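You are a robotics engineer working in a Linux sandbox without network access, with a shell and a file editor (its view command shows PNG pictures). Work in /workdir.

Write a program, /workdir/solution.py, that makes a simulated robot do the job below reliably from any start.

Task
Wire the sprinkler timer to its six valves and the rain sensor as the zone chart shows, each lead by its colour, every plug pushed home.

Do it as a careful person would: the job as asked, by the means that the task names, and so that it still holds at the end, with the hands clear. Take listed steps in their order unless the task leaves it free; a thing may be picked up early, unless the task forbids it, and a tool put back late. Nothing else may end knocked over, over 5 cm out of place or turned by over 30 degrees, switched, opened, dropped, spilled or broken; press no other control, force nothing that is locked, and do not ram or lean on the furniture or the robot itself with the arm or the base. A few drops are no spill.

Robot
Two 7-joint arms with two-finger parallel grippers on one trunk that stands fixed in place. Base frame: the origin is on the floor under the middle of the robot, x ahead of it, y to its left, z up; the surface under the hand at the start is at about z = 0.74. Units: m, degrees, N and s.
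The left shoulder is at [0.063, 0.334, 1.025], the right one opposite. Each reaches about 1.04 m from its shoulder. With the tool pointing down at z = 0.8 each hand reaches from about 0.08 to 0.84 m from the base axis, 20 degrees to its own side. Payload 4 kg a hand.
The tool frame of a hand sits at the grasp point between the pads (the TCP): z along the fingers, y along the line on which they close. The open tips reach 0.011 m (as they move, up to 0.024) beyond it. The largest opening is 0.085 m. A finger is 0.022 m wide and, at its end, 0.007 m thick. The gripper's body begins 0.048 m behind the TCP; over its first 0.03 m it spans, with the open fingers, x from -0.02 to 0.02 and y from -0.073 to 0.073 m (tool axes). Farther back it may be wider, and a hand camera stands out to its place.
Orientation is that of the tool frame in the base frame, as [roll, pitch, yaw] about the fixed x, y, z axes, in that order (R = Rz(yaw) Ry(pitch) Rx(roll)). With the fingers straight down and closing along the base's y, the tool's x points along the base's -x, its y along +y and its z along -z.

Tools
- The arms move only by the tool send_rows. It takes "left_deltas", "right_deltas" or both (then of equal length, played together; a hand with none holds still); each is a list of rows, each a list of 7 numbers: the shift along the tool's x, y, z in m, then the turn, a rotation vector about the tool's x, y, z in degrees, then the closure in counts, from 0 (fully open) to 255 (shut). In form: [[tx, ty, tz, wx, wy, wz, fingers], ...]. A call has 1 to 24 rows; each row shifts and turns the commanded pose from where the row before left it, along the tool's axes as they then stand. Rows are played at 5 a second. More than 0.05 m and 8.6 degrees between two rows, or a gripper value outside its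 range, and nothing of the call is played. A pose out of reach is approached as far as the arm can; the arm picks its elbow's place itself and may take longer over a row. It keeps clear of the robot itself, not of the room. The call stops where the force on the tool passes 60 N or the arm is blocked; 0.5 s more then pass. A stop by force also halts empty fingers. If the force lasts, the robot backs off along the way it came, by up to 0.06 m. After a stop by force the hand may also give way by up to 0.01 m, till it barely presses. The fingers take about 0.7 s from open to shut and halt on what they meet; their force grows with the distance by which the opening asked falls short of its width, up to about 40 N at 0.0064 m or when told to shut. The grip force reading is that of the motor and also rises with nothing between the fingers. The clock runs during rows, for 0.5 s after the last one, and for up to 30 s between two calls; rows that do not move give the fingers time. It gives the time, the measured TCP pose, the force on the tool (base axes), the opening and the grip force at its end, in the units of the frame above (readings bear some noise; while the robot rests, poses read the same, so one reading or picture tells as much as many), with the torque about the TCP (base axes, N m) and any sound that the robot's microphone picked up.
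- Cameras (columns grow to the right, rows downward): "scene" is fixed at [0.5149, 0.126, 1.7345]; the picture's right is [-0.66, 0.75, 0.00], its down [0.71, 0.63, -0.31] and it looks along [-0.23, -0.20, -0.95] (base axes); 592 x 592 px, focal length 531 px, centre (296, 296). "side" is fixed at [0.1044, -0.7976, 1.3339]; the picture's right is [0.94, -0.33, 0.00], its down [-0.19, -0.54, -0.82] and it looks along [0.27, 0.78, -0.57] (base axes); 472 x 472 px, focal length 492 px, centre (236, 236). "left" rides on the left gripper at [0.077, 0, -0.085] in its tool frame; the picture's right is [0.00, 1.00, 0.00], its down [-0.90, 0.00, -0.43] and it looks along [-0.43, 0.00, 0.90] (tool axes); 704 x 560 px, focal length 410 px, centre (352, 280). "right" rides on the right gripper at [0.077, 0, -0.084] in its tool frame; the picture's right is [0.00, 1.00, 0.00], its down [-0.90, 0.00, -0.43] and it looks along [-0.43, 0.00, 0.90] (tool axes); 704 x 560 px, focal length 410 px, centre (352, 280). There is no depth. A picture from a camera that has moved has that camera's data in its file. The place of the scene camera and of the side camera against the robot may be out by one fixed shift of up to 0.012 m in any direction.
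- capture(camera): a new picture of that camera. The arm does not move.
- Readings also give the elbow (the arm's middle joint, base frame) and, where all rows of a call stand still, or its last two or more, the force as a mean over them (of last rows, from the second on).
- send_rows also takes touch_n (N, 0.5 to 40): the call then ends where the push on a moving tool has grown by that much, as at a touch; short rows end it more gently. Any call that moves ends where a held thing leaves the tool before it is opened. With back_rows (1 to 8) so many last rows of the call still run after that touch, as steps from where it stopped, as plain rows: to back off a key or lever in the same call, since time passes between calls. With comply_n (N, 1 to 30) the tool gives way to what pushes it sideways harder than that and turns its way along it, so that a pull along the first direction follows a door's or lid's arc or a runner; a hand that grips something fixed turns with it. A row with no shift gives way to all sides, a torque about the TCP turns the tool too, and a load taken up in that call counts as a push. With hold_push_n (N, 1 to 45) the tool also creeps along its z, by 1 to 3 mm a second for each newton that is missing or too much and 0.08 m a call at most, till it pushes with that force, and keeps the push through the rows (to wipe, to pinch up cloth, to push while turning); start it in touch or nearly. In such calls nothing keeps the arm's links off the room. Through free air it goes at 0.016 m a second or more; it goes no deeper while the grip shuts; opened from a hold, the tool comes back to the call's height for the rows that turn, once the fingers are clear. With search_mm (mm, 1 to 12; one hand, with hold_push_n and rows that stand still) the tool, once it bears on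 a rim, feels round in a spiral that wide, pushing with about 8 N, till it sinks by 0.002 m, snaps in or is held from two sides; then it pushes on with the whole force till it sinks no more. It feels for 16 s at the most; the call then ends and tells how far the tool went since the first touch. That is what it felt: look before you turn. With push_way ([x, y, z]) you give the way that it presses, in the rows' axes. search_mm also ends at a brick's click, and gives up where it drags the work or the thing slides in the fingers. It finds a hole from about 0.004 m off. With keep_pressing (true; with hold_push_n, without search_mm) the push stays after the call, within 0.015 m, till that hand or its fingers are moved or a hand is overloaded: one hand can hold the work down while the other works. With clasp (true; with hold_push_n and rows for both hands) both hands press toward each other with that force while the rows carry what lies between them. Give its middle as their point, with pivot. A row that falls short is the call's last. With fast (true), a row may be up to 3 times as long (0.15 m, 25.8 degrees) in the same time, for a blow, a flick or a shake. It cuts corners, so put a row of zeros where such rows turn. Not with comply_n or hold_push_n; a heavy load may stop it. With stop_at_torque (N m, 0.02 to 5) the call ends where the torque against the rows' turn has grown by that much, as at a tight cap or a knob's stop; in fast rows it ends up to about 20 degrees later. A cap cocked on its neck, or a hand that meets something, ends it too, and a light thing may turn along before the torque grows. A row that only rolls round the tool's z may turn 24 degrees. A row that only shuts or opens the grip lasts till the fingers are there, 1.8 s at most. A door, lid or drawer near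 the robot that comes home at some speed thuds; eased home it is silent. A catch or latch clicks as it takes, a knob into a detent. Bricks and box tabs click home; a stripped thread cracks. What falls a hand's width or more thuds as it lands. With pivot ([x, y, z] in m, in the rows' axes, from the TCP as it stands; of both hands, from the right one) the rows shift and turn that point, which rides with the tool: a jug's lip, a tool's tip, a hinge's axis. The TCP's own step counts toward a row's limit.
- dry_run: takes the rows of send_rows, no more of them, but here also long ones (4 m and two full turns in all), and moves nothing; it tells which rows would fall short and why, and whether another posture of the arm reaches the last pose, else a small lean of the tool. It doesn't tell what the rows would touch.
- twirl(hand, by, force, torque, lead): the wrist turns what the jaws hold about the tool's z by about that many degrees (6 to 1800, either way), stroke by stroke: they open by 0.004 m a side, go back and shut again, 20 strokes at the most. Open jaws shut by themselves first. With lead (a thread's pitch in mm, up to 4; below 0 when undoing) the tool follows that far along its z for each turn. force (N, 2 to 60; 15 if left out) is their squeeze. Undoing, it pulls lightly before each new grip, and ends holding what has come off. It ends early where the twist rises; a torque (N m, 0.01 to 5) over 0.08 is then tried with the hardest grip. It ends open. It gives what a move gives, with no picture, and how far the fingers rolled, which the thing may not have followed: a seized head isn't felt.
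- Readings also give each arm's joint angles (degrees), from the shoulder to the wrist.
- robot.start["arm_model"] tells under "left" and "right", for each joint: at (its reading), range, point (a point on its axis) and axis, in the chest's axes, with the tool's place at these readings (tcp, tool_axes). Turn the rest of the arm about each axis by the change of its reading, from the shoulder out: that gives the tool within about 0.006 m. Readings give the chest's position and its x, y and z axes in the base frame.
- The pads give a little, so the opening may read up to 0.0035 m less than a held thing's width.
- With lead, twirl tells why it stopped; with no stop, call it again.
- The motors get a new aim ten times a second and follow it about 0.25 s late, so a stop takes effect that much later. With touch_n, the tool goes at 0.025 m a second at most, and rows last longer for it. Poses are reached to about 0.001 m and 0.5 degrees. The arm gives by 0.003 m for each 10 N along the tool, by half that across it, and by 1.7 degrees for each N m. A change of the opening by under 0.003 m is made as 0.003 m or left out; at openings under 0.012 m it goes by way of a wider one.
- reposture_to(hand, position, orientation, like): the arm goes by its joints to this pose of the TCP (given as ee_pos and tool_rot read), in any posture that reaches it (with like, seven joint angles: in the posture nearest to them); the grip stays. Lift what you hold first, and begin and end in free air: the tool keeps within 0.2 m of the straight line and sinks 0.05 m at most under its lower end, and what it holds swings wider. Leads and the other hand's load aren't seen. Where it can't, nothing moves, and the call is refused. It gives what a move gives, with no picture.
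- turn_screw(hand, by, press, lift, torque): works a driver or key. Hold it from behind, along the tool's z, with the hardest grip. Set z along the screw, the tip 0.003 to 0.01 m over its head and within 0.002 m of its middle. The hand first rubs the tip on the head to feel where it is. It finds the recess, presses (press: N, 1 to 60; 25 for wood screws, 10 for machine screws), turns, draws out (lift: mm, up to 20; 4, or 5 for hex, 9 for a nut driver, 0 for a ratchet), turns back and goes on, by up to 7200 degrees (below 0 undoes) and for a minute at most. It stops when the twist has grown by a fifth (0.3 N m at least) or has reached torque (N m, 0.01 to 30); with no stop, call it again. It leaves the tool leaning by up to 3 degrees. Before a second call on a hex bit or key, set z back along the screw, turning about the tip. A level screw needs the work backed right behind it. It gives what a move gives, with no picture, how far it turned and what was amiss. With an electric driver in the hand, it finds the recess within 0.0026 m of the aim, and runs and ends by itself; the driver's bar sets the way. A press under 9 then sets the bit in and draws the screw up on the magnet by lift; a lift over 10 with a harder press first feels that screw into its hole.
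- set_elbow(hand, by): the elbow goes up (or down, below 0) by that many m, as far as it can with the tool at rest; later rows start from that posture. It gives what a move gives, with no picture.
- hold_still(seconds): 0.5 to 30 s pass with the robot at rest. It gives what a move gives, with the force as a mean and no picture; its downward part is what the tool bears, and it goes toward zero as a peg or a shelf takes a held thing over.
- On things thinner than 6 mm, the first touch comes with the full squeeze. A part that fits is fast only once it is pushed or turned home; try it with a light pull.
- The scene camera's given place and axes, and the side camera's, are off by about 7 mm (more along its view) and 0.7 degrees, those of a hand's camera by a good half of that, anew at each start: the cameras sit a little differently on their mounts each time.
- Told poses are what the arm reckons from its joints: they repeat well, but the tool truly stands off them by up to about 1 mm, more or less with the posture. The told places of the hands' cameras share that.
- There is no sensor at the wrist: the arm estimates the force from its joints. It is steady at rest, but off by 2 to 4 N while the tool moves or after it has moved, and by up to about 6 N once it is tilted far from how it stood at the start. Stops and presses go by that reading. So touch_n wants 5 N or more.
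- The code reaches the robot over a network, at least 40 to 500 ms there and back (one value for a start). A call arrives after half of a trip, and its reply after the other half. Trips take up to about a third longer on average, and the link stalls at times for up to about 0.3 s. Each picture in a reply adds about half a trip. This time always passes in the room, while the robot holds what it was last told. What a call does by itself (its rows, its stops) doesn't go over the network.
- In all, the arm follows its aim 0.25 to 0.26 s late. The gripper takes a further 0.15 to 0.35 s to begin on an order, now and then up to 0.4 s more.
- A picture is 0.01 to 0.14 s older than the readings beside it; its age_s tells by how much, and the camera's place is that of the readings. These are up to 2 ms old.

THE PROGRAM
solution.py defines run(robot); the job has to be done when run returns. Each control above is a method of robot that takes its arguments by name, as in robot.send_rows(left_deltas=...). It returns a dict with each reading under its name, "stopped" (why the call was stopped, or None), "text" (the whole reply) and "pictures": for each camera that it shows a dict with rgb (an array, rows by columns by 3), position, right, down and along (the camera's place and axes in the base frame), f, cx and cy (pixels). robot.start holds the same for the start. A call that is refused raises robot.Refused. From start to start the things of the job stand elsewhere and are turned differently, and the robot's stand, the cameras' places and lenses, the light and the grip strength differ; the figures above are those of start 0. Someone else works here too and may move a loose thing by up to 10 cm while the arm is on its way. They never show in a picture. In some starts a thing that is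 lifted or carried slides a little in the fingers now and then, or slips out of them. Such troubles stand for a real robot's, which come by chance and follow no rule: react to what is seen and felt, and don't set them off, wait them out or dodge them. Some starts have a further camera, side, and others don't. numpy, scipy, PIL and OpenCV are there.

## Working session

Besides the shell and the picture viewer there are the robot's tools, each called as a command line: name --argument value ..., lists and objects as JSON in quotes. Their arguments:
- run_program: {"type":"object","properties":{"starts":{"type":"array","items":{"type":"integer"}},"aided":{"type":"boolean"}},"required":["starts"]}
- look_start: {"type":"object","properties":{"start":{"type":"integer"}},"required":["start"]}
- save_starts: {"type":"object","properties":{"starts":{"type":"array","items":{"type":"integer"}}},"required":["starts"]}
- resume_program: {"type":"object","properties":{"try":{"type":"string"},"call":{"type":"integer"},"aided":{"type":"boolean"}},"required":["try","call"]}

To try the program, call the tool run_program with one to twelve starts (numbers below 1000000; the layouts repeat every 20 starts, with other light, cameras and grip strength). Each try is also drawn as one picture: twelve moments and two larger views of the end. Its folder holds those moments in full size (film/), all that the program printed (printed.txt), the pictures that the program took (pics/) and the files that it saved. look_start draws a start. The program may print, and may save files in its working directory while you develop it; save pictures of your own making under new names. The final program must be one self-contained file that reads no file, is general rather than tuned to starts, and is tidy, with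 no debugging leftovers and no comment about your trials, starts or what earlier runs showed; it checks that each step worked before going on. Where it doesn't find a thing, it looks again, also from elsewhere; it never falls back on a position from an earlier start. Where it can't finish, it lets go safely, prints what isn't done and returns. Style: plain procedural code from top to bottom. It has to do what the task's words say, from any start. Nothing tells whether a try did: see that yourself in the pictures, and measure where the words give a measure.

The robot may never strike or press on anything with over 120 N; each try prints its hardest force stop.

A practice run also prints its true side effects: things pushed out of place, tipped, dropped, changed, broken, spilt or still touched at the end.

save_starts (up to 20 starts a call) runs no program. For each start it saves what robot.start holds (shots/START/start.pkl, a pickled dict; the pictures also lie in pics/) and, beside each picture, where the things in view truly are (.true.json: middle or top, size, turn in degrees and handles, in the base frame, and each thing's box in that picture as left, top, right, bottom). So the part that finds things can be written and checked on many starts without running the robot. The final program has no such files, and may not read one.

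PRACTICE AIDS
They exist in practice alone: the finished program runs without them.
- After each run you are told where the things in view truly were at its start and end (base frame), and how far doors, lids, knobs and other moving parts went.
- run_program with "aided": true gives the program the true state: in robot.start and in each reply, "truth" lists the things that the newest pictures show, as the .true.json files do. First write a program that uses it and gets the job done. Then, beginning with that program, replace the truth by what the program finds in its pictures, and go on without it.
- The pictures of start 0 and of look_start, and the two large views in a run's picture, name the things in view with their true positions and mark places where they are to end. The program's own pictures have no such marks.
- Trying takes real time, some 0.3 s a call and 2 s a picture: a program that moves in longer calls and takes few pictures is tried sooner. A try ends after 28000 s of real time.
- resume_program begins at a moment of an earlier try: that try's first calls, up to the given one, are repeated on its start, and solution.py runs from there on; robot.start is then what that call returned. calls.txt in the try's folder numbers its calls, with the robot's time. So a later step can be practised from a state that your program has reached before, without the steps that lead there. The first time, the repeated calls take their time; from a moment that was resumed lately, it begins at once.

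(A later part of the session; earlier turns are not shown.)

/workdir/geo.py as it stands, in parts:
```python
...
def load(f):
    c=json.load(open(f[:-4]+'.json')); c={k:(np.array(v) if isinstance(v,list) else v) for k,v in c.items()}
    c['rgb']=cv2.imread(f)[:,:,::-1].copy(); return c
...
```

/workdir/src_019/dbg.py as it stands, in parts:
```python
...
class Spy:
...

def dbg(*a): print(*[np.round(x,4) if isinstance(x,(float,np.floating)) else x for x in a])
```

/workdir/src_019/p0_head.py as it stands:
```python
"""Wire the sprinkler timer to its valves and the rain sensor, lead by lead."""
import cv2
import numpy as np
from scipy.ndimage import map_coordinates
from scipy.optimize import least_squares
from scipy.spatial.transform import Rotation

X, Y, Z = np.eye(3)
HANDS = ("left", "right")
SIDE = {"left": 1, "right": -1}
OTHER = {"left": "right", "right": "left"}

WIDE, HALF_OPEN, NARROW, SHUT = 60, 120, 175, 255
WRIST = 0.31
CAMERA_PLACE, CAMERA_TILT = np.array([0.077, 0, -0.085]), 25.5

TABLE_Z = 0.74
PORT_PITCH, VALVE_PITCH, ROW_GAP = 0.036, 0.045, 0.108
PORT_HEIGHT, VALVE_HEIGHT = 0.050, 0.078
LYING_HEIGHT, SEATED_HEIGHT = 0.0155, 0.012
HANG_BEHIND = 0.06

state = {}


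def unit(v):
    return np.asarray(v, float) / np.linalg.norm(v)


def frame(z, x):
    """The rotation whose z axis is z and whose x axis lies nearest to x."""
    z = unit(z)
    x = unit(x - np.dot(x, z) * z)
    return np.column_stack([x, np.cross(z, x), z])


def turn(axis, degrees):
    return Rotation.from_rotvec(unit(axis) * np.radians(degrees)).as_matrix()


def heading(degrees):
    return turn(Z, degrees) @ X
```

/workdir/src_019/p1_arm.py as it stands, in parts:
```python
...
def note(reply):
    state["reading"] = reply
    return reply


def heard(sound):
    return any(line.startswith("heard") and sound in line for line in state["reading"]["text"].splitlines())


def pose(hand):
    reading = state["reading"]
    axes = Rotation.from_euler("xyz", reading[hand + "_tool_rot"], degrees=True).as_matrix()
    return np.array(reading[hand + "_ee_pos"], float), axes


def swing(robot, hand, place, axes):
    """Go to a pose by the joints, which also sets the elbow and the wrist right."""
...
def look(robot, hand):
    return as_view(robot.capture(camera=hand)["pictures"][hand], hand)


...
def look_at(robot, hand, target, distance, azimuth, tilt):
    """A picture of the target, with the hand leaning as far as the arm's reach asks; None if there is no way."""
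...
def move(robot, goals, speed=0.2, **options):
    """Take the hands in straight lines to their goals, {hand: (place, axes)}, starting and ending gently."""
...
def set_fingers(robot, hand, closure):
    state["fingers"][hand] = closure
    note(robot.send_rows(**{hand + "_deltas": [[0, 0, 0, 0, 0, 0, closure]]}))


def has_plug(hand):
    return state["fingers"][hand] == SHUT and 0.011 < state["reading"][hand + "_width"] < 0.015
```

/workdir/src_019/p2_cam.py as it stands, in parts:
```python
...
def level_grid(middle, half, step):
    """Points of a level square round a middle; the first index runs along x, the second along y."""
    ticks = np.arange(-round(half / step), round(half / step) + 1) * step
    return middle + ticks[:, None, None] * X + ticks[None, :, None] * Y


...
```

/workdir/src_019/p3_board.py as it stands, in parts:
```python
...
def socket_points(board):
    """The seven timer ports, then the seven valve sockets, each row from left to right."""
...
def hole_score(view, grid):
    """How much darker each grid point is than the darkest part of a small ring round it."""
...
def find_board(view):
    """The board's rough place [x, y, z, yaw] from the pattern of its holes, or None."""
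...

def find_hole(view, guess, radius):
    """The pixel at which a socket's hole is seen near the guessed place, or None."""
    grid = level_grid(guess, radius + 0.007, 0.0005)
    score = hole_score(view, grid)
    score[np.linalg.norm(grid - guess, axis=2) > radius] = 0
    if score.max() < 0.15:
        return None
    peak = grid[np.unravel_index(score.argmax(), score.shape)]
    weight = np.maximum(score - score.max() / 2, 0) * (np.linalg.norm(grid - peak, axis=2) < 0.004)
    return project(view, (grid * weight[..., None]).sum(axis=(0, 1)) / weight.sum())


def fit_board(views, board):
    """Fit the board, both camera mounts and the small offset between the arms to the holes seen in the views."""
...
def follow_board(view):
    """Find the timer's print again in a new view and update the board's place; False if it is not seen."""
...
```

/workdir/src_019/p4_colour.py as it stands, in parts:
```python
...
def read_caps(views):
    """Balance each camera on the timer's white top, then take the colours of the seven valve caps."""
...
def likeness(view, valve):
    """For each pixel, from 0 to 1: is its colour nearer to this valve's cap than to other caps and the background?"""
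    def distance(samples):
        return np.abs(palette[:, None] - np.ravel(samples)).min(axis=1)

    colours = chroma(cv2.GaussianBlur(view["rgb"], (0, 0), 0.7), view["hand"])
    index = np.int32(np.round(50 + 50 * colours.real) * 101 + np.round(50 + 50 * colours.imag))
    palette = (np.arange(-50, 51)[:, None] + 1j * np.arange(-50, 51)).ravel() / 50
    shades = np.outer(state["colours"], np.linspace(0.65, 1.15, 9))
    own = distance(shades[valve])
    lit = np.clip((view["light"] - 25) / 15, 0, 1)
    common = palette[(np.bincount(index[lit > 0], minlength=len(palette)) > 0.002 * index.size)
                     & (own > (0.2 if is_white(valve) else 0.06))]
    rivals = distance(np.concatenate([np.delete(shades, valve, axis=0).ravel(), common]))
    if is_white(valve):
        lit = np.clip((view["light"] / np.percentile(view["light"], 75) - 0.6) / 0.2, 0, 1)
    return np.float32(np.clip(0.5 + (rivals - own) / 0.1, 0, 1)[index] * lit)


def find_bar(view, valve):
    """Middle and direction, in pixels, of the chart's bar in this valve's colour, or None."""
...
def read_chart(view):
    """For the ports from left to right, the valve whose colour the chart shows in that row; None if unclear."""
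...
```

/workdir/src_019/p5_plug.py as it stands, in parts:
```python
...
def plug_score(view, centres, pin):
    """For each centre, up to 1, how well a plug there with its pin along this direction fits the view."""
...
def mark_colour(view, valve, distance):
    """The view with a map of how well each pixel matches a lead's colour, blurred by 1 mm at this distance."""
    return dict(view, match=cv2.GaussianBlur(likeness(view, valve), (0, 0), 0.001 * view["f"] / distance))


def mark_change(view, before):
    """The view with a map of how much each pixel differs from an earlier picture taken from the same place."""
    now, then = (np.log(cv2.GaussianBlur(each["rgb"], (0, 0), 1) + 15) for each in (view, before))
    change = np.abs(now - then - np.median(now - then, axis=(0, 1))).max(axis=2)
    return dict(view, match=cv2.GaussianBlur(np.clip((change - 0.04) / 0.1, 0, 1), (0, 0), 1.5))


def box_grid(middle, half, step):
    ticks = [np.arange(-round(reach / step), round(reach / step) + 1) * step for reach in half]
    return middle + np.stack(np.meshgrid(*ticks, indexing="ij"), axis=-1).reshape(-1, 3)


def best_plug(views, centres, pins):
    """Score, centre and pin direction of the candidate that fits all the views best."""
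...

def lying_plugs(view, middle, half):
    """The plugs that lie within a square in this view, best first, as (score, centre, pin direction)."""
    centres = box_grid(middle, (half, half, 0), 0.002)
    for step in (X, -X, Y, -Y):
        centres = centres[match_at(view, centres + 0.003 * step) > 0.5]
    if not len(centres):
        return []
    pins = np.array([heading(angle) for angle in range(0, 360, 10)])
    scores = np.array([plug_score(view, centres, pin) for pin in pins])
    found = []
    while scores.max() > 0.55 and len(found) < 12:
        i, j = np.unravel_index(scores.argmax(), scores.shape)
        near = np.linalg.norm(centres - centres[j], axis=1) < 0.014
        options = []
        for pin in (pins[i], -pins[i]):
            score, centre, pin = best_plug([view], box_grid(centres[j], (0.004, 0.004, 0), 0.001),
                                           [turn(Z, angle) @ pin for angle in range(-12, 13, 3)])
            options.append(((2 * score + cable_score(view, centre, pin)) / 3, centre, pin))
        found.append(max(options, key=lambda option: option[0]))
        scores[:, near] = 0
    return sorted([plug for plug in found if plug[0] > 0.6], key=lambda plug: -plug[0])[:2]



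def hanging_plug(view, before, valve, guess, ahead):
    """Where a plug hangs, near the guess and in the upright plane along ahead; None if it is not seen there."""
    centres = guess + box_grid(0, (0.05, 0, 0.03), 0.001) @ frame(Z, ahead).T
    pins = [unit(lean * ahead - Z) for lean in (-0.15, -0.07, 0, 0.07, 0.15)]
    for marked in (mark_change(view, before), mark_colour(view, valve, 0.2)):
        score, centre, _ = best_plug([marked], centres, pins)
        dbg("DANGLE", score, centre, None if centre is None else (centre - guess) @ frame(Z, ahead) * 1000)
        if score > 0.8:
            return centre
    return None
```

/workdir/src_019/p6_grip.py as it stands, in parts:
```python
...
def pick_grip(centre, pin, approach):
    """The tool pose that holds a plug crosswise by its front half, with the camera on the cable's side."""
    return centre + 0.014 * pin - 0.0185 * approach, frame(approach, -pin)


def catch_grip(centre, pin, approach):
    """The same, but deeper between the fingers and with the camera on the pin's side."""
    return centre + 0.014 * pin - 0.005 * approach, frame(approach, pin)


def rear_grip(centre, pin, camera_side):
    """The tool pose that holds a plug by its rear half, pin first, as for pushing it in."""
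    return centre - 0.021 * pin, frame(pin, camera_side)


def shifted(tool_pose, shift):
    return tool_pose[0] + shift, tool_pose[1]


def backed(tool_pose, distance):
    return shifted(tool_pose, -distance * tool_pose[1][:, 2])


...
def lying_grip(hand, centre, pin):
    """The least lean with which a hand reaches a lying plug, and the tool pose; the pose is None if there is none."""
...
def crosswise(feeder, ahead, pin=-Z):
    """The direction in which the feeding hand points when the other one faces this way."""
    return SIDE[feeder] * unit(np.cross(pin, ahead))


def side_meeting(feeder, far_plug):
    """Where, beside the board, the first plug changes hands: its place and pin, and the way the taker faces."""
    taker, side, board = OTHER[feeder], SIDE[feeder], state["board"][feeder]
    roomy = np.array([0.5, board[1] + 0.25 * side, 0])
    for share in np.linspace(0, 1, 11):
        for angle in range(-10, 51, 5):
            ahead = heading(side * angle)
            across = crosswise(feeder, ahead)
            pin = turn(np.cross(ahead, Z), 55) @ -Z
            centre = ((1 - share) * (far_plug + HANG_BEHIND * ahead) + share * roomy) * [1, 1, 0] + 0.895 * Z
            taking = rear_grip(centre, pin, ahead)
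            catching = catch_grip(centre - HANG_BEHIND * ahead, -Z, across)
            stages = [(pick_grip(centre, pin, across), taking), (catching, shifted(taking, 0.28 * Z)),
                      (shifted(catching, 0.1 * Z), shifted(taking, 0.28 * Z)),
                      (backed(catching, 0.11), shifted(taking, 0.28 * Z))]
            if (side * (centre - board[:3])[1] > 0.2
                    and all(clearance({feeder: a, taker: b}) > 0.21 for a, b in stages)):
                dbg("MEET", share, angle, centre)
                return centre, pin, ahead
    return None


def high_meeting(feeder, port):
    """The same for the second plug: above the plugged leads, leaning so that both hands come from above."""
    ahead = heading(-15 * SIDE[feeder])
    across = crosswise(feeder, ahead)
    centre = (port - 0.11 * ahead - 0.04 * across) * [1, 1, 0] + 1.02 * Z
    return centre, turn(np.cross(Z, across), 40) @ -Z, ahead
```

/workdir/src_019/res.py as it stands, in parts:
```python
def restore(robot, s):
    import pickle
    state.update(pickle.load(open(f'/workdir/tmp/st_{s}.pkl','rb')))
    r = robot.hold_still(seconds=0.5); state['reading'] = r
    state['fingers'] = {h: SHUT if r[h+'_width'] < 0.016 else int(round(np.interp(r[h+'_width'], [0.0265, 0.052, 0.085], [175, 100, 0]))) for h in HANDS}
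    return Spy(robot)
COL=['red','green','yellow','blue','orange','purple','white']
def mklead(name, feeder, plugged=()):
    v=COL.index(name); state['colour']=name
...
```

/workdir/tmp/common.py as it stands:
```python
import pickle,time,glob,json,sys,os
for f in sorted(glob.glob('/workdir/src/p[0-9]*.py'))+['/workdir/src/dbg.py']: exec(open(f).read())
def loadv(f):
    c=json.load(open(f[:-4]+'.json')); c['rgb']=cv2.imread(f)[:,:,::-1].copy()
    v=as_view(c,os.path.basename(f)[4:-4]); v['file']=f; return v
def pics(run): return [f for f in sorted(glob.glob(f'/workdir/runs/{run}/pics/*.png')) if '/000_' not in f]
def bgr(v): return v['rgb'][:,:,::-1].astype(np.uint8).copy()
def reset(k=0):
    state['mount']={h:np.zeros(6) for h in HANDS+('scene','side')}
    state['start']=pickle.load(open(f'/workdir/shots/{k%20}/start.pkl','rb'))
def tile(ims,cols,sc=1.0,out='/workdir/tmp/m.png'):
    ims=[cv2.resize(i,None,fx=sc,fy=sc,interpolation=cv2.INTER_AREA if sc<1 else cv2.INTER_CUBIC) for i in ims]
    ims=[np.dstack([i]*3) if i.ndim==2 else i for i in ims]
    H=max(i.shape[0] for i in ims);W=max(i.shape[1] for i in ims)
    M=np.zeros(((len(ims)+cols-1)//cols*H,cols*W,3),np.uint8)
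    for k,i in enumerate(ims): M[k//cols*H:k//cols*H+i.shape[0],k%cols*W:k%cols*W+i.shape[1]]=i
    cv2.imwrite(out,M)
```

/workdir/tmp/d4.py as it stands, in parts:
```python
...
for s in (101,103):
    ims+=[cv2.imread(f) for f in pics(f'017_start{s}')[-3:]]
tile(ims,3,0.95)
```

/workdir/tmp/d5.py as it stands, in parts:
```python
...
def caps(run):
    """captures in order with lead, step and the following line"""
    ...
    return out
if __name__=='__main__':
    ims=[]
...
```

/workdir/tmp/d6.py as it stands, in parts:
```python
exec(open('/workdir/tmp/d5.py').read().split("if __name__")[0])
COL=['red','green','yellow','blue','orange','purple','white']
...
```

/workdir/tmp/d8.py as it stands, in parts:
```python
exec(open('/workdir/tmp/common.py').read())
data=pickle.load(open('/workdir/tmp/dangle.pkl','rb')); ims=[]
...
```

View /workdir/tmp/m.png

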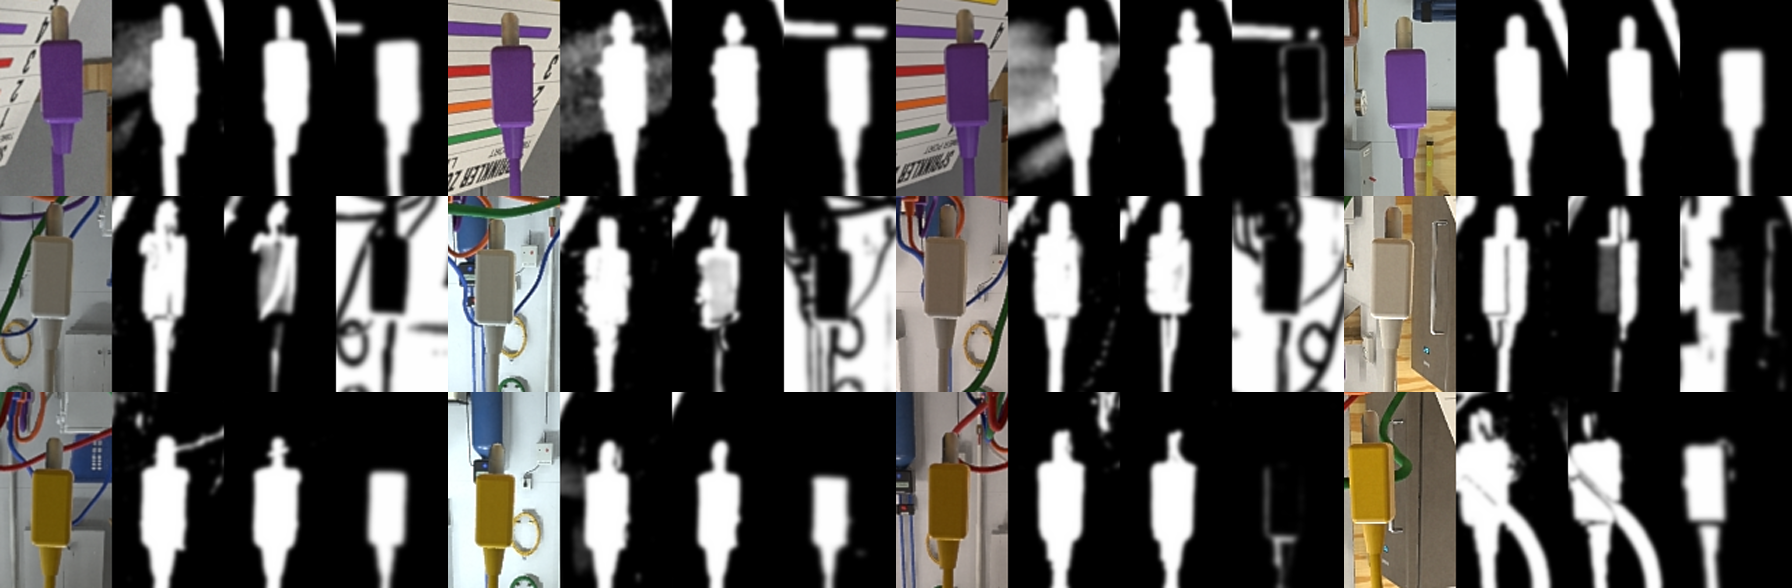

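```bash
cd /workdir; python - <<'E'
import re
def sub(path, old, new, count=1):
    s=open(path).read(); assert old in s, (path, old); open(path,'w').write(s.replace(old,new,count))
def between(path, a, b, new):
    s=open(path).read(); i=s.index(a); j=s.index(b,i) if b else len(s); open(path,'w').write(s[:i]+new+s[j:])

sub('src/p0_head.py','WIDE, HALF_OPEN, NARROW, SHUT = 60, 120, 175, 255','OPEN, HALF_OPEN, NARROW, SHUT = 0, 100, 175, 255')
sub('src/p0_head.py','HANG_BEHIND = 0.06','HANG_BEHIND, HANG_LIFT = 0.06, 0.28')
sub('src/p4_colour.py','np.linspace(0.65, 1.15, 9)','np.linspace(0.65, 1.4, 13)')

between('src/p5_plug.py','def mark_change','def box_grid','''def mark_changes(view, before):
    """The view with maps of how much each pixel's brightness, and its tint, differ from an earlier picture."""
    now, then = (np.log(cv2.GaussianBlur(each["rgb"], (0, 0), 1) + 15) for each in (view, before))
    change = now - then - np.median(now - then, axis=(0, 1))
    maps = (np.abs(change).max(axis=2) - 0.04) / 0.1, (np.ptp(change, axis=2) - 0.08) / 0.15
    return [dict(view, match=cv2.GaussianBlur(np.clip(each, 0, 1), (0, 0), 1.5)) for each in maps]


''')
between('src/p5_plug.py','\ndef hanging_plug',None,'''def hanging_plug(view, before, valve, guess, ahead):
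    """Where a plug hangs, near the guess and in the upright plane along ahead; None if it is not seen there."""
    centres = guess + box_grid(0, (0.05, 0, 0.03), 0.001) @ frame(Z, ahead).T
    pins = [unit(lean * ahead - Z) for lean in (-0.15, -0.07, 0, 0.07, 0.15)]
    marks = mark_changes(view, before) + [mark_colour(view, valve, 0.2)]
    score, centre, pin, marked = max(((*best_plug([each], centres, pins), each) for each in marks),
                                     key=lambda fit: fit[0])
    dbg("DANGLE", score, centre, None if centre is None else (centre - guess) @ frame(Z, ahead) * 1000)
    if score < 0.75:
        return None
    near = centres[np.linalg.norm(centres - centre, axis=1) < 0.005]
    return np.average(near, axis=0, weights=np.maximum(plug_score(marked, near, pin) - score + 0.1, 0))

''')
sub('src/p5_plug.py','''    """The plugs that lie within a square in this view, best first, as (score, centre, pin direction)."""
    centres = box_grid(middle, (half, half, 0), 0.002)
''','''    """The plugs that lie within a level rectangle in this view, best first, as (score, centre, pin direction)."""
    centres = box_grid(middle, (*half, 0), 0.002)
    centres = centres[clear_of_board(view, centres)]
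''')
sub('src/p5_plug.py','def lying_plugs(','''def clear_of_board(view, points):
    """For each point on the table: does the camera see it past the board and the plugs that stand in it?"""
    board = state["board"][view["hand"]]
    clear = np.ones(len(points), bool)
    for height in (LYING_HEIGHT, PORT_HEIGHT + SEATED_HEIGHT, VALVE_HEIGHT + SEATED_HEIGHT):
        share = (height - LYING_HEIGHT) / (view["place"][2] - board[2] - LYING_HEIGHT)
        local = (points + share * (view["place"] - points) - board[:3]) @ turn(Z, board[3])
        clear &= (np.abs(local[:, 0]) > ROW_GAP / 2 + 0.02) | (np.abs(local[:, 1]) > 3 * VALVE_PITCH + 0.015)
    return clear


def lying_plugs(''')
sub('src/p6_grip.py','''            stages = [(pick_grip(centre, pin, across), taking), (catching, shifted(taking, 0.28 * Z)),
                      (shifted(catching, 0.1 * Z), shifted(taking, 0.28 * Z)),
                      (backed(catching, 0.11), shifted(taking, 0.28 * Z))]
''','''            lifting = shifted(taking, HANG_LIFT * Z)
            stages = [(pick_grip(centre, pin, across), taking), (catching, lifting),
                      (shifted(catching, 0.1 * Z), lifting), (backed(catching, 0.11), lifting)]
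''')
E
cat > src/p7_steps.py <<'E'

# ---------------------------------------------------------------- looking round

def rise(robot, hand, height):
    place, axes = pose(hand)
    return place[2] > height - 0.01 or move(robot, {hand: (np.append(place[:2], height), axes)}, 0.15)


def park(robot, hand):
    rise(robot, hand, 1.03)
    rest = np.array([0.42, 0.36 * SIDE[hand], 1.08])
    return np.linalg.norm(pose(hand)[0] - rest) < 0.01 or swing(robot, hand, rest, frame(-Z, X))


def survey(robot, target, distance):
    """Find the board near a target, measure it and both cameras, and take the colours of the valve caps."""
    state["mount"] = {hand: np.zeros(6) for hand in HANDS}
    park(robot, "right")
    first = look_at(robot, "left", target, 0.42, 180, 25)
    board = find_board(first) if first else None
    if board is None:
        return False
    views = []
    for hand in HANDS:
        park(robot, OTHER[hand])
        views += [look_at(robot, hand, board[:3] + 0.06 * Z, distance, azimuth, 25) for azimuth in (-90, 0, 90)]
    upright, views = views[1], [first] + [view for view in views if view]
    if upright is None or not fit_board(views, board):
        return False
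    state["face"] = upright, state["board"]["left"]
    read_caps(views)
    dbg("BOARD", state["board"], state["mount"])
    return True


def find_chart(robot):
    """The valve for each port as the chart behind the board shows it, or None."""
    for hand in HANDS:
        park(robot, OTHER[hand])
        for aside, distance, tilt in ((0, 0.42, 50), (0.08, 0.46, 55), (-0.08, 0.46, 45), (0, 0.52, 60), (0, 0.36, 40)):
            view = look_at(robot, hand, state["board"][hand][:3] + [0.26, aside, 0.11], distance, 180, tilt)
            chart = view and read_chart(view)
            dbg("CHART", chart)
            if chart:
                return chart
    return None


def overview(robot, hand, spot=(0, 0.3, 0.26)):
    """A picture of the table on this hand's side of the board, from a spot given as (ahead, outward, up)."""
    rise(robot, hand, 1.0)
    swing(robot, hand, state["board"][hand][:3] + np.multiply(spot, [1, SIDE[hand], 1]), frame(-Z, SIDE[hand] * Y))
    set_fingers(robot, hand, NARROW)
    return look(robot, hand)


def plugs_beside(view, valve):
    """The plugs in this valve's colour that an overview shows on its side of the board."""
    middle = state["board"][view["hand"]][:3] + [0, 0.27 * SIDE[view["hand"]], LYING_HEIGHT]
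    return lying_plugs(mark_colour(view, valve, 0.35), middle, (0.22, 0.28))


def plan_leads(robot, chart):
    """The leads in working order: side by side, from far to near, each picked up by the hand on its side."""
    seen = {}
    for hand in HANDS:
        park(robot, OTHER[hand])
        view = overview(robot, hand)
        seen[hand] = [plugs_beside(view, valve) for valve in range(7)]
    leads = []
    for port, valve in enumerate(chart):
        feeder = max(HANDS, key=lambda hand: sum(plug[0] for plug in seen[hand][valve]))
        dbg("PLAN", valve, feeder, {hand: [round(float(plug[0]), 2) for plug in seen[hand][valve]] for hand in HANDS})
        leads.append({"port": port, "valve": valve, "feeder": feeder, "taker": OTHER[feeder], "plugged": [],
                      "distance": max((plug[1][0] for plug in seen[feeder][valve]), default=0)})
    return sorted(leads, key=lambda lead: (SIDE[lead["feeder"]], -lead["distance"]))


# ---------------------------------------------------------------- pushing a plug home

def socket_of(lead, end):
    """The mouth of the lead's port or valve socket."""
    return socket_points(state["board"][lead["taker"]])[lead["port"] if end == "port" else 7 + lead["valve"]]


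def aim_offsets():
    """Offsets in tool axes that cover the ground round a socket, likeliest first."""
    lattice = [0.003 * np.array([i + j / 2, 0.8 * j, 0]) for i in range(-4, 5) for j in range(-2, 3)]
    return sorted(lattice, key=lambda offset: np.hypot(offset[0], 1.3 * offset[1]))[:21]


def press(robot, hand, lowest, firm_below=0):
    """Press down in short, yielding steps till the plug snaps home or sinks no more, then ease off.

    Below the height firm_below, the press goes on up to its full force even where the plug has stopped."""
    step = {hand + "_deltas": [[0, 0, 0.002, 0, 0, 0, SHUT]], "comply_n": 3}
    idle, trace, home = state["reading"][hand + "_contact_force"][2], [], False
    aimed = height = pose(hand)[0][2]
    while has_plug(hand) and height > lowest:
        push = note(robot.send_rows(**step))[hand + "_contact_force"][2] - idle
        aimed, height = aimed - 0.002, pose(hand)[0][2]
        stalled = any(3 < old < push - 7 and then - height < 0.00007 * (push - old) for then, old in trace)
        trace.append((height, push))
        if home or push > 50 or state["reading"]["stopped"]:
            home = home or heard("snap")
            break
        home = heard("snap")
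        if stalled and height > firm_below and not home:
            break
    if not state["reading"]["stopped"]:
        note(robot.send_rows(**{hand + "_deltas": [[0, 0, float(aimed - height), 0, 0, 0, SHUT]]}))
    return home


def shed_leads(robot, hand, pitch):
    """Take the plug round its socket, just above the rim, so that any lead caught under it slips off."""
    angles = np.radians(np.arange(0, 541, 30))
    ring = np.column_stack([np.cos(angles), np.sin(angles)]) * [0.016, min(0.016, pitch - 0.027)]
    shifts = np.diff(np.vstack([[0, 0], ring, [0, 0]]), axis=0)
    rows = [[*map(float, shift), 0, 0, 0, 0, SHUT] for shift in shifts]
    note(robot.send_rows(**{hand + "_deltas": rows}, touch_n=12))


def seat(robot, hand, place, axes, pitch, attempt):
    """Feel the height of a socket's rim with the pin, clear the way, find the hole and push the plug home."""
    move(robot, {hand: (place + 0.007 * (-1) ** attempt * axes[:, 1] + 0.019 * Z, axes)}, 0.05)
    if press(robot, hand, place[2] - 0.012):
        return True
    rim = pose(hand)[0][2]
    dbg("RIM", (rim - place[2]) * 1000)
    if rim < place[2]:
        return False
    for count, offset in enumerate(aim_offsets()):
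        aim = np.append((place + axes @ offset)[:2], rim + 0.0012), axes
        move(robot, {hand: shifted(pose(hand), 0.002 * Z)}, 0.04)
        move(robot, {hand: aim}, 0.04)
        if count == 0:
            shed_leads(robot, hand, pitch)
            move(robot, {hand: aim}, 0.04)
        dbg("AIM", offset * 1000, (pose(hand)[0] - aim[0]) * 1000, count == 0 and look(robot, hand) and "")
        home = press(robot, hand, rim - 0.02, rim - 0.0015 if attempt >= 2 else 0)
        dbg("SEAT", home, (pose(hand)[0] - place) @ axes * 1000, "depth", (rim - pose(hand)[0][2]) * 1000)
        if home or not has_plug(hand) or pose(hand)[0][2] < rim - 0.0015:
            return home
    return False


def insert(robot, lead, end, ahead):
    """The taker pushes its plug home in the lead's port or valve, lets go and rises."""
    taker, pitch = lead["taker"], {"port": PORT_PITCH, "valve": VALVE_PITCH}[end]
    place, axes = rear_grip(socket_of(lead, end) + SEATED_HEIGHT * Z, -Z, ahead)
    move(robot, {taker: (place + 0.05 * Z, axes)}, 0.1)
    for attempt in range(3):
        if has_plug(taker) and seat(robot, taker, place, axes, pitch, attempt):
            lead["plugged"].append(end)
            set_fingers(robot, taker, NARROW)
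            move(robot, {taker: shifted(pose(taker), 0.04 * Z)}, 0.06)
            break
        move(robot, {taker: (np.append(pose(taker)[0][:2], place[2] + 0.022), axes)}, 0.04)
    move(robot, {taker: (np.append(place[:2], 1.0), axes)}, 0.15)
    return end in lead["plugged"]


# ---------------------------------------------------------------- the steps for one lead

def hanging_poses(lead):
    """The poses in which the taker holds the lead up and the feeder holds its hanging plug."""
    centre, pin, ahead = lead["meeting"]
    across = crosswise(lead["feeder"], ahead)
    hanging = centre - HANG_BEHIND * ahead - 0.011 * Z + 0.002 * across
    return hanging, {lead["taker"]: shifted(rear_grip(centre, pin, ahead), HANG_LIFT * Z),
                     lead["feeder"]: catch_grip(hanging, -Z, across)}


def let_go(robot, lead):
    """Lay whatever the hands hold on the table beside the board, and open them."""
    feeder, board = lead["feeder"], state["board"][lead["feeder"]]
    if all(map(holds, HANDS)):
        move(robot, hanging_poses(lead)[1], 0.1)
        set_fingers(robot, feeder, HALF_OPEN)
        move(robot, {feeder: backed(pose(feeder), 0.11)}, 0.1)
    for hand in sorted(HANDS, key=holds):
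        if holds(hand):
            side = np.sign((socket_of(lead, "port") - board[:3])[1]) if lead["plugged"] else SIDE[feeder]
            spot = board[:3] + 0.24 * heading(board[3] + 90 * side)
            place, axes = pose(hand)
            upright = frame(-Z, np.cross(axes[:, 1], -Z))
            park(robot, OTHER[hand])
            move(robot, {hand: (np.append(spot[:2], max(place[2], 0.92)), upright)}, 0.1)
            move(robot, {hand: (spot + 0.04 * Z, upright)}, 0.05, touch_n=10)
        if state["fingers"][hand] == SHUT:
            set_fingers(robot, hand, NARROW)
            move(robot, {hand: backed(pose(hand), 0.06)}, 0.1)
    return True


def find_lead(robot, lead):
    """The lead's lying plugs, looked for from several spots and on both sides of the board."""
    for feeder in (lead["feeder"], lead["taker"]):
        park(robot, OTHER[feeder])
        for spot in ((0, 0.3, 0.26), (0.08, 0.2, 0.3), (-0.08, 0.22, 0.3), (0, 0.42, 0.32), (-0.08, 0.08, 0.32)):
            plugs = plugs_beside(overview(robot, feeder, spot), lead["valve"])
            dbg("PLUGS", plugs)
            if plugs:
                lead.update(feeder=feeder, taker=OTHER[feeder])
                return plugs
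    return []


def pick(robot, lead):
    """The feeder finds the lead and lifts a plug crosswise, while the taker comes near."""
    let_go(robot, lead)
    plugs = find_lead(robot, lead)
    if not plugs:
        return False
    feeder, taker, side = lead["feeder"], lead["taker"], SIDE[lead["feeder"]]
    plugs.sort(key=lambda plug: lying_grip(feeder, *plug[1:])[0] + plug[1][0])
    _, centre, pin = plugs[0]
    grip = lying_grip(feeder, centre, pin)[1]
    lead["meeting"] = (high_meeting(feeder, socket_of(lead, "port")) if lead["plugged"]
                       else side_meeting(feeder, plugs[-1][1]))
    if grip is None or lead["meeting"] is None:
        return False
    move(robot, {feeder: shifted(grip, 0.12 * Z + 0.07 * side * np.cross(Z, pin))})
    if not lead["plugged"]:
        swing(robot, taker, *shifted(rear_grip(*lead["meeting"]), -0.24 * side * Y + 0.14 * Z))
    views = [mark_colour(look(robot, feeder), lead["valve"], 0.22)]
    move(robot, {feeder: shifted(grip, 0.07 * Z)})
    views.append(mark_colour(look(robot, feeder), lead["valve"], 0.2))
    plugs = lying_plugs(views[1], centre, (0.016, 0.016))
    if not plugs:
        return False
    _, centre, pin = plugs[0]
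    score, found, _ = best_plug(views, box_grid(centre, (0.008, 0.008, 0.014), 0.001), [pin])
    dbg("NEAR", plugs[0], "STEREO", score, (found - centre) * 1000)
    grip = lying_grip(feeder, found if score > 0.7 and abs(found[2] - centre[2]) > 0.0055 else centre, pin)[1]
    if grip is None:
        return False
    move(robot, {feeder: shifted(grip, 0.018 * Z)})
    move(robot, {feeder: grip}, 0.03, touch_n=14)
    set_fingers(robot, feeder, SHUT)
    if not has_plug(feeder):
        set_fingers(robot, feeder, NARROW)
        return False
    move(robot, {feeder: shifted(pose(feeder), 0.125 * Z - 0.02 * pin)}, 0.12)
    dbg(look(robot, feeder) and "")
    return has_plug(feeder)


def hand_over(robot, lead, centre, pin, ahead):
    """The taker grips the feeder's plug from behind; then the feeder lets go and draws back."""
    feeder, taker = lead["feeder"], lead["taker"]
    grip = shifted(rear_grip(centre, pin, ahead), (state["board"][taker] - state["board"][feeder])[:3])
    state["fingers"][taker] = HALF_OPEN
    move(robot, {taker: backed(grip, 0.06)})
    if not has_plug(feeder):
        return False
    move(robot, {taker: grip}, 0.06)
    set_fingers(robot, taker, SHUT)
    if not has_plug(taker):
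        set_fingers(robot, taker, HALF_OPEN)
        move(robot, {taker: backed(grip, 0.06)}, 0.06)
        return False
    set_fingers(robot, feeder, NARROW)
    move(robot, {feeder: backed(pose(feeder), 0.11)}, 0.12)
    dbg(look(robot, taker) and "")
    if lead["plugged"]:
        move(robot, {feeder: shifted(pose(feeder), 0.14 * SIDE[feeder] * Y)})
    return has_plug(taker)


def first_handover(robot, lead):
    """The plug that the feeder has picked up changes hands."""
    centre, pin, ahead = lead["meeting"]
    if lead["plugged"]:
        rise(robot, lead["feeder"], centre[2] - 0.04)
    move(robot, {lead["feeder"]: pick_grip(centre, pin, crosswise(lead["feeder"], ahead, pin))}, 0.12)
    move(robot, {lead["taker"]: shifted(backed(rear_grip(centre, pin, ahead), 0.06), 0.09 * Z)})
    return hand_over(robot, lead, centre, pin, ahead)


def catch(robot, lead):
    """The taker lifts the lead till its other plug hangs free, and the feeder takes that plug crosswise."""
    feeder, taker, ahead = lead["feeder"], lead["taker"], lead["meeting"][2]
    guess, poses = hanging_poses(lead)
    watching, top = shifted(backed(poses[feeder], 0.11), 0.075 * Z), poses[taker]
    state["fingers"][feeder] = OPEN
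    if np.linalg.norm((pose(taker)[0] - top[0])[:2]) > 0.03:
        rise(robot, taker, top[0][2])
        move(robot, {taker: top, feeder: watching}, 0.1)
    move(robot, {feeder: watching})
    move(robot, {taker: shifted(top, -0.155 * Z)}, 0.06)
    before = look(robot, feeder)
    move(robot, {taker: shifted(top, -0.098 * Z)}, 0.005)
    move(robot, {taker: top}, 0.05)
    found = hanging_plug(look(robot, feeder), before, lead["valve"], guess, ahead)
    if found is None or not has_plug(taker):
        return False
    grip = shifted(poses[feeder], found - guess - 0.001 * Z)
    move(robot, {feeder: backed(grip, 0.06)}, 0.1)
    move(robot, {feeder: grip}, 0.08)
    set_fingers(robot, feeder, SHUT)
    dbg(look(robot, feeder) and "")
    if not has_plug(feeder):
        set_fingers(robot, feeder, OPEN)
        move(robot, {feeder: backed(grip, 0.11)}, 0.1)
    return has_plug(feeder)


def sight_board(robot, lead, end, ahead, others):
    """The taker looks down at the timer from over a socket, from further spots if need be."""
    height = {"port": 0.252, "valve": 0.182}[end]
    for aside, tilt in ((0, 12), (0.04, 20), (-0.04, 20)):
        over = socket_of(lead, end) + height * Z + aside * np.cross(Z, ahead)
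        move(robot, {lead["taker"]: rear_grip(over, turn(np.cross(ahead, Z), tilt) @ -Z, ahead), **others}, 0.1)
        if follow_board(look(robot, lead["taker"])):
            return True
    return False


def plug_port(robot, lead):
    """Both hands carry the lead over the board, and the taker pushes its plug into the timer."""
    feeder, taker = lead["feeder"], lead["taker"]
    centre, pin, ahead = lead["high"] = high_meeting(feeder, socket_of(lead, "port"))
    holding = catch_grip(centre, pin, crosswise(feeder, ahead, pin))
    place, axes = pose(feeder)
    if place[2] < holding[0][2] - 0.05:
        move(robot, {feeder: (np.append(place[:2], holding[0][2]), turn(axes[:, 1], 40) @ axes)}, 0.1)
    if not sight_board(robot, lead, "port", ahead, {feeder: shifted(holding, -0.02 * ahead)}):
        return False
    centre, pin, ahead = lead["high"] = high_meeting(feeder, socket_of(lead, "port"))
    move(robot, {taker: rear_grip(socket_of(lead, "port") + 0.122 * Z, -Z, ahead),
                 feeder: catch_grip(centre, pin, crosswise(feeder, ahead, pin))}, 0.1)
    return has_plug(feeder) and has_plug(taker) and insert(robot, lead, "port", ahead)


def second_handover(robot, lead):
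    """The plug that the feeder has caught changes hands."""
    centre, pin, ahead = lead["high"]
    taker, across = lead["taker"], crosswise(lead["feeder"], ahead)
    state["fingers"][taker] = NARROW
    move(robot, {taker: rear_grip(socket_of(lead, "port") + 0.06 * across + 0.312 * Z, pin - Z, ahead)})
    move(robot, {taker: backed(rear_grip(centre, pin, ahead), 0.11)})
    return hand_over(robot, lead, centre, pin, ahead)


def plug_valve(robot, lead):
    ahead = heading(state["board"][lead["taker"]][3])
    return sight_board(robot, lead, "valve", ahead, {}) and insert(robot, lead, "valve", ahead)


def next_step(lead, last):
    """What to do next, going by what the hands hold and what is plugged in."""
    feeding, taking = has_plug(lead["feeder"]), has_plug(lead["taker"])
    if taking:
        return plug_valve if lead["plugged"] else plug_port if feeding else catch
    if feeding and last in (pick, first_handover):
        return first_handover
    if feeding and last in (plug_port, second_handover):
        return second_handover
    return pick


def wire(robot, lead):
    """Plug in both ends of one lead, going on from whatever state a failed step leaves."""
    step, failed = None, []
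    while len(lead["plugged"]) < 2 and len(failed) < 6:
        step = pick if failed[-2:] == [step, step] else next_step(lead, step)
        dbg("--", step.__name__)
        if not step(robot, lead):
            dbg("FAILED", step.__name__)
            failed.append(step)
    let_go(robot, lead)


# ---------------------------------------------------------------- the job

def inspect(robot, leads):
    """Look at the board from both sides, and count no end as plugged in whose socket is seen to be empty."""
    park(robot, "right")
    for azimuth in (0, 180):
        view = look_at(robot, "left", state["board"]["left"][:3] + 0.08 * Z, 0.38, azimuth, 25)
        if view and follow_board(view):
            for lead in leads:
                lead["plugged"] = [end for end in lead["plugged"]
                                   if find_hole(view, socket_of(lead, end), 0.002, 0.4) is None]


def run(robot):
    robot = Spy(robot)  # dbg
    state.update(start=robot.start, reading=robot.start, fingers={hand: OPEN for hand in HANDS})
    chart = None
    for x, y, distance in ((0.43, 0, 0.31), (0.45, 0.15, 0.34), (0.45, -0.15, 0.29), (0.55, 0, 0.32)):
        chart = chart or survey(robot, np.array([x, y, 0.8]), distance) and find_chart(robot)
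    if chart:
        leads = plan_leads(robot, chart)
        for lead in leads:
            state["colour"] = COL[lead["valve"]]  # dbg
            dbg("==== LEAD", state["colour"])
            wire(robot, lead)
        state["colour"] = None  # dbg
        inspect(robot, leads)
        for lead in leads:
            for end in sorted({"port", "valve"} - set(lead["plugged"])):
                print(f"Not done: the lead for port {lead['port'] + 1} is not plugged in at its {end}.")
    else:
        print("Not done: the timer and its zone chart could not be made out, so no lead is wired.")
    for hand in HANDS:
        park(robot, hand)
    dbg((" " * 100 + "\n") * 40)
E
python - <<'E'
def sub(path, old, new, count=1):
    s=open(path).read(); assert old in s, (path, old); open(path,'w').write(s.replace(old,new,count))
sub('/workdir/src/p1_arm.py','def has_plug(hand):','''def holds(hand):
    return state["fingers"][hand] == SHUT and state["reading"][hand + "_width"] > 0.002


def has_plug(hand):''')
sub('/workdir/src/p1_arm.py','return state["fingers"][hand] == SHUT and 0.011 <','return holds(hand) and 0.011 <')
sub('/workdir/src/p3_board.py','def find_hole(view, guess, radius):','def find_hole(view, guess, radius, least=0.15):')
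sub('/workdir/src/p3_board.py','if score.max() < 0.15:','if score.max() < least:')
sub('/workdir/src/dbg.py','def dbg(',"COL=['red','green','yellow','blue','orange','purple','white']\ndef dbg(")
E
./mk.sh; cat > tmp/d9.py <<'E'
exec(open('/workdir/tmp/d5.py').read().split("if __name__")[0])
for s in (101,102,103,104):
    run=f'017_start{s}'
    state.update(pickle.load(open(f"/workdir/tmp/st_{s}.pkl",'rb')))
    C=caps(run); fs=pics(run)
    for f in [fs[1],fs[2],fs[0]]+fs[-3:-1]:
        v=loadv(f); out=[]
        for p in socket_points(state['board']['left']):
            grid=level_grid(p,0.009,0.0005); sc=hole_score(v,grid); sc[np.linalg.norm(grid-p,axis=2)>0.002]=0; out.append(sc.max())
        print(s,os.path.basename(f),np.round(out,2), follow_board(v))
    ov=[c for c in C if c[0] is None][-2:]
    for c in ov:
        v=loadv(c[3]); t=time.time(); print(v['hand'],[[round(float(p[0]),2) for p in plugs_beside(v,k)] for k in range(7)],time.time()-t)
    for lead in COL:
        c=[x for x in C if x[0]==lead and x[1]=='pick']; v=loadv(c[0][3]); k=COL.index(lead)
        P=plugs_beside(v,k); n=mark_colour(loadv(c[2][3]),k,0.2)
        print(lead,[round(float(p[0]),2) for p in P],[[round(float(q[0]),2) for q in lying_plugs(n,p[1],(0.016,0.016))] for p in P],end='; ')
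    print()
    for c in C:
        if c[0] is None and c not in ov and fs.index(c[3])>=7: print('chart',os.path.basename(c[3]),read_chart(loadv(c[3])))
E
python tmp/d9.py
```

```text
FOLLOW 0.9737 [ 0.   0.   0.  -0.2]
101 009_left.png [0.82 0.81 0.81 0.8  0.79 0.77 0.76 0.7  0.64 0.76 0.67 0.71 0.67 0.75] True
FOLLOW 0.992 [ 0.  0.  0. -0.]
101 013_left.png [0.72 0.72 0.74 0.76 0.75 0.73 0.73 0.   0.   0.58 0.62 0.54 0.51 0.69] True
FOLLOW 0.9745 [ 0.  0.  0. -0.]
101 005_left.png [0.71 0.79 0.78 0.76 0.73 0.73 0.73 0.75 0.67 0.74 0.48 0.4  0.39 0.19] True
FOLLOW 0.6384 [ 0.4997  0.0163  0.     -0.    ]
101 759_left.png [0. 0. 0. 0. 0. 0. 0. 0. 0. 0. 0. 0. 0. 0.] True
FOLLOW 0.486 [ 0.   0.   0.  -0.2]
101 762_left.png [0.   0.   0.01 0.   0.   0.   0.   0.   0.   0.   0.   0.   0.   0.  ] True
left [[0.97, 0.94], [], [0.99, 0.97], [0.93, 0.92], [], [], [0.94, 0.93]] 0.7953407764434814
right [[], [0.95, 0.93], [], [], [0.96, 0.94], [0.96, 0.94], []] 0.6473362445831299
red [0.97, 0.96] [[0.94, 0.82], [0.98, 0.83]]; green [0.95, 0.93] [[0.98, 0.77], [0.93]]; yellow [0.99, 0.95] [[0.97, 0.8], [0.99, 0.82]]; blue [0.94, 0.92] [[0.96, 0.8], [0.95, 0.83]]; orange [0.96, 0.95] [[0.99, 0.83], [0.98, 0.8]]; purple [0.96, 0.94] [[0.99, 0.79], [0.96]]; white [0.94, 0.92] [[0.91], [0.93, 0.8]]; 
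chart 036_right.png None
chart 042_left.png [1, 4, 0, 5, 2, 3, 6]
FOLLOW 0.982 [0. 0. 0. 0.]
102 009_left.png [0.83 0.83 0.82 0.81 0.8  0.79 0.75 0.71 0.67 0.77 0.7  0.71 0.7  0.78] True
FOLLOW 0.9913 [0. 0. 0. 0.]
102 013_left.png [0.77 0.76 0.76 0.77 0.77 0.74 0.72 0.26 0.   0.51 0.64 0.55 0.56 0.  ] True
FOLLOW 0.9776 [0. 0. 0. 0.]
102 005_left.png [0.79 0.79 0.78 0.75 0.73 0.72 0.7  0.75 0.66 0.71 0.7  0.75 0.   0.3 ] True
FOLLOW 0.646 [ 0.4652 -0.5325  0.      0.2   ]
102 718_left.png [0. 0. 0. 0. 0. 0. 0. 0. 0. 0. 0. 0. 0. 0.] True
FOLLOW 0.4692 [0.  0.  0.  0.2]
102 721_left.png [0.   0.   0.05 0.   0.   0.   0.   0.   0.   0.   0.   0.   0.   0.  ] True
left [[0.98, 0.97], [], [0.98, 0.97], [0.97, 0.92], [], [], [0.97, 0.92]] 0.8167586326599121
right [[], [0.97, 0.96], [], [], [0.97, 0.97], [0.98, 0.95], []] 0.8177461624145508
red [0.96, 0.96] [[0.98, 0.83], [0.97, 0.79]]; green [0.92, 0.91] [[0.95, 0.82], [0.97, 0.82]]; yellow [0.97, 0.94] [[0.99, 0.85], [0.97, 0.83]]; blue [0.91, 0.91] [[0.95], [0.94, 0.83]]; orange [0.96, 0.95] [[0.97, 0.82], [0.99]]; purple [0.98, 0.95] [[0.98], [0.97, 0.8]]; white [0.97, 0.92] [[0.98], [0.93]]; 
chart 036_right.png None
chart 042_left.png [1, 4, 0, 5, 2, 3, 6]
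FOLLOW 0.976 [-0.499   0.0318  0.      0.    ]
103 009_left.png [0.83 0.82 0.8  0.79 0.78 0.76 0.73 0.69 0.62 0.77 0.67 0.72 0.65 0.77] True
FOLLOW 0.9851 [0. 0. 0. 0.]
103 013_left.png [0.77 0.77 0.75 0.76 0.75 0.73 0.71 0.19 0.   0.5  0.6  0.54 0.44 0.  ] True
FOLLOW 0.9752 [-0.499   0.0318  0.      0.    ]
103 005_left.png [0.79 0.77 0.75 0.73 0.71 0.69 0.66 0.74 0.62 0.68 0.48 0.45 0.   0.41] True
FOLLOW 0.6537 [0. 0. 0. 0.]
103 724_left.png [0. 0. 0. 0. 0. 0. 0. 0. 0. 0. 0. 0. 0. 0.] True
FOLLOW 0.4697 [-0.998   0.0636  0.      0.    ]
103 727_left.png [0. 0. 0. 0. 0. 0. 0. 0. 0. 0. 0. 0. 0. 0.] True
left [[0.97, 0.94], [], [0.98, 0.97], [0.97, 0.91], [], [], [0.96, 0.9]] 0.5880122184753418
right [[], [0.97, 0.94], [], [], [0.97, 0.96], [0.95, 0.94], []] 0.6853864192962646
red [0.96, 0.95] [[0.93], [0.99]]; green [0.96, 0.94] [[0.98, 0.81], [0.97, 0.81]]; yellow [0.98, 0.97] [[0.99, 0.82], [0.99, 0.83]]; blue [0.97, 0.93] [[0.95, 0.81], [0.92, 0.82]]; orange [0.97, 0.96] [[1.0, 0.83], [0.97, 0.83]]; purple [0.95, 0.94] [[0.96], [0.99, 0.74]]; white [0.95, 0.9] [[0.98], [0.93, 0.75]]; 
chart 036_right.png [1, 4, 0, 5, 2, 3, 6]
FOLLOW 0.967 [ 0.  0.  0. -0.]
104 009_left.png [0.81 0.82 0.82 0.79 0.78 0.76 0.72 0.66 0.63 0.78 0.69 0.71 0.67 0.77] True
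FOLLOW 0.993 [ 0.  0.  0. -0.]
104 013_left.png [0.75 0.72 0.74 0.75 0.74 0.72 0.71 0.2  0.   0.57 0.65 0.55 0.46 0.34] True
FOLLOW 0.9706 [ 0.  0.  0. -0.]
104 005_left.png [0.76 0.76 0.72 0.76 0.78 0.76 0.74 0.78 0.69 0.76 0.74 0.73 0.43 0.24] True
FOLLOW 0.6343 [ 0.   0.   0.  -0.2]
104 741_left.png [0. 0. 0. 0. 0. 0. 0. 0. 0. 0. 0. 0. 0. 0.] True
FOLLOW 0.547 [-0.5     0.0051  0.     -0.    ]
104 744_left.png [0. 0. 0. 0. 0. 0. 0. 0. 0. 0. 0. 0. 0. 0.] True
left [[0.98, 0.96], [], [0.99, 0.98], [0.98, 0.96], [], [], [0.94, 0.93]] 0.7317428588867188
right [[], [0.95, 0.92], [], [], [0.97, 0.96], [0.97, 0.95], []] 0.833064079284668
red [0.98, 0.97] [[0.99, 0.78], [0.96, 0.79]]; green [0.96, 0.92] [[0.99, 0.75], [0.95]]; yellow [0.98, 0.94] [[1.0, 0.83], [0.99, 0.83]]; blue [0.95, 0.93] [[0.99], [0.99, 0.8]]; orange [0.97, 0.96] [[0.98, 0.83], [0.99, 0.81]]; purple [0.97, 0.95] [[0.97], [0.94, 0.8]]; white [0.92, 0.91] [[0.95], [0.95]]; 
chart 036_right.png [1, 4, 0, 5, 2, 3, 6]
```

```bash
cd /workdir; python - <<'E'
def sub(path, old, new, count=1):
    s=open(path).read(); assert old in s, (path, old); open(path,'w').write(s.replace(old,new,count))
sub('/workdir/src/p3_board.py','def find_hole(view, guess, radius, least=0.15):','def find_hole(view, guess, radius):')
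sub('/workdir/src/p3_board.py','if score.max() < least:','if score.max() < 0.25:')
sub('/workdir/src/p7_steps.py','0.002, 0.4) is None','0.002) is None')
exec(open('/workdir/tmp/common.py').read())
tile([cv2.imread('runs/'+f) for f in ('017_start101/pics/036_right.png','017_start101/pics/042_left.png','017_start102/pics/036_right.png','017_start103/pics/036_right.png')],2,0.9)
for s in (101,102):
    state.update(pickle.load(open(f"/workdir/tmp/st_{s}.pkl",'rb')))
    v=loadv(f'runs/017_start{s}/pics/036_right.png'); print([find_bar(v,k) for k in range(6)])
E
```

```text
[((374.5, 339.5), 180.0), ((178.5, 547.5), 180.0), ((376.5, 278.0), 180.0), ((377.5145263671875, 248.4965057373047), 0.415179580450058), ((374.0, 372.0), 180.0), ((375.5, 308.5), 180.0)]
[((358.0, 318.0), 180.0), ((169.5, 547.5), 180.0), ((360.51708984375, 251.54177856445312), 0.3978809714317322), ((361.5333251953125, 220.5004425048828), 0.7638984322547913), ((356.5, 353.0), 180.0), ((359.0, 284.5), 180.0)]
```

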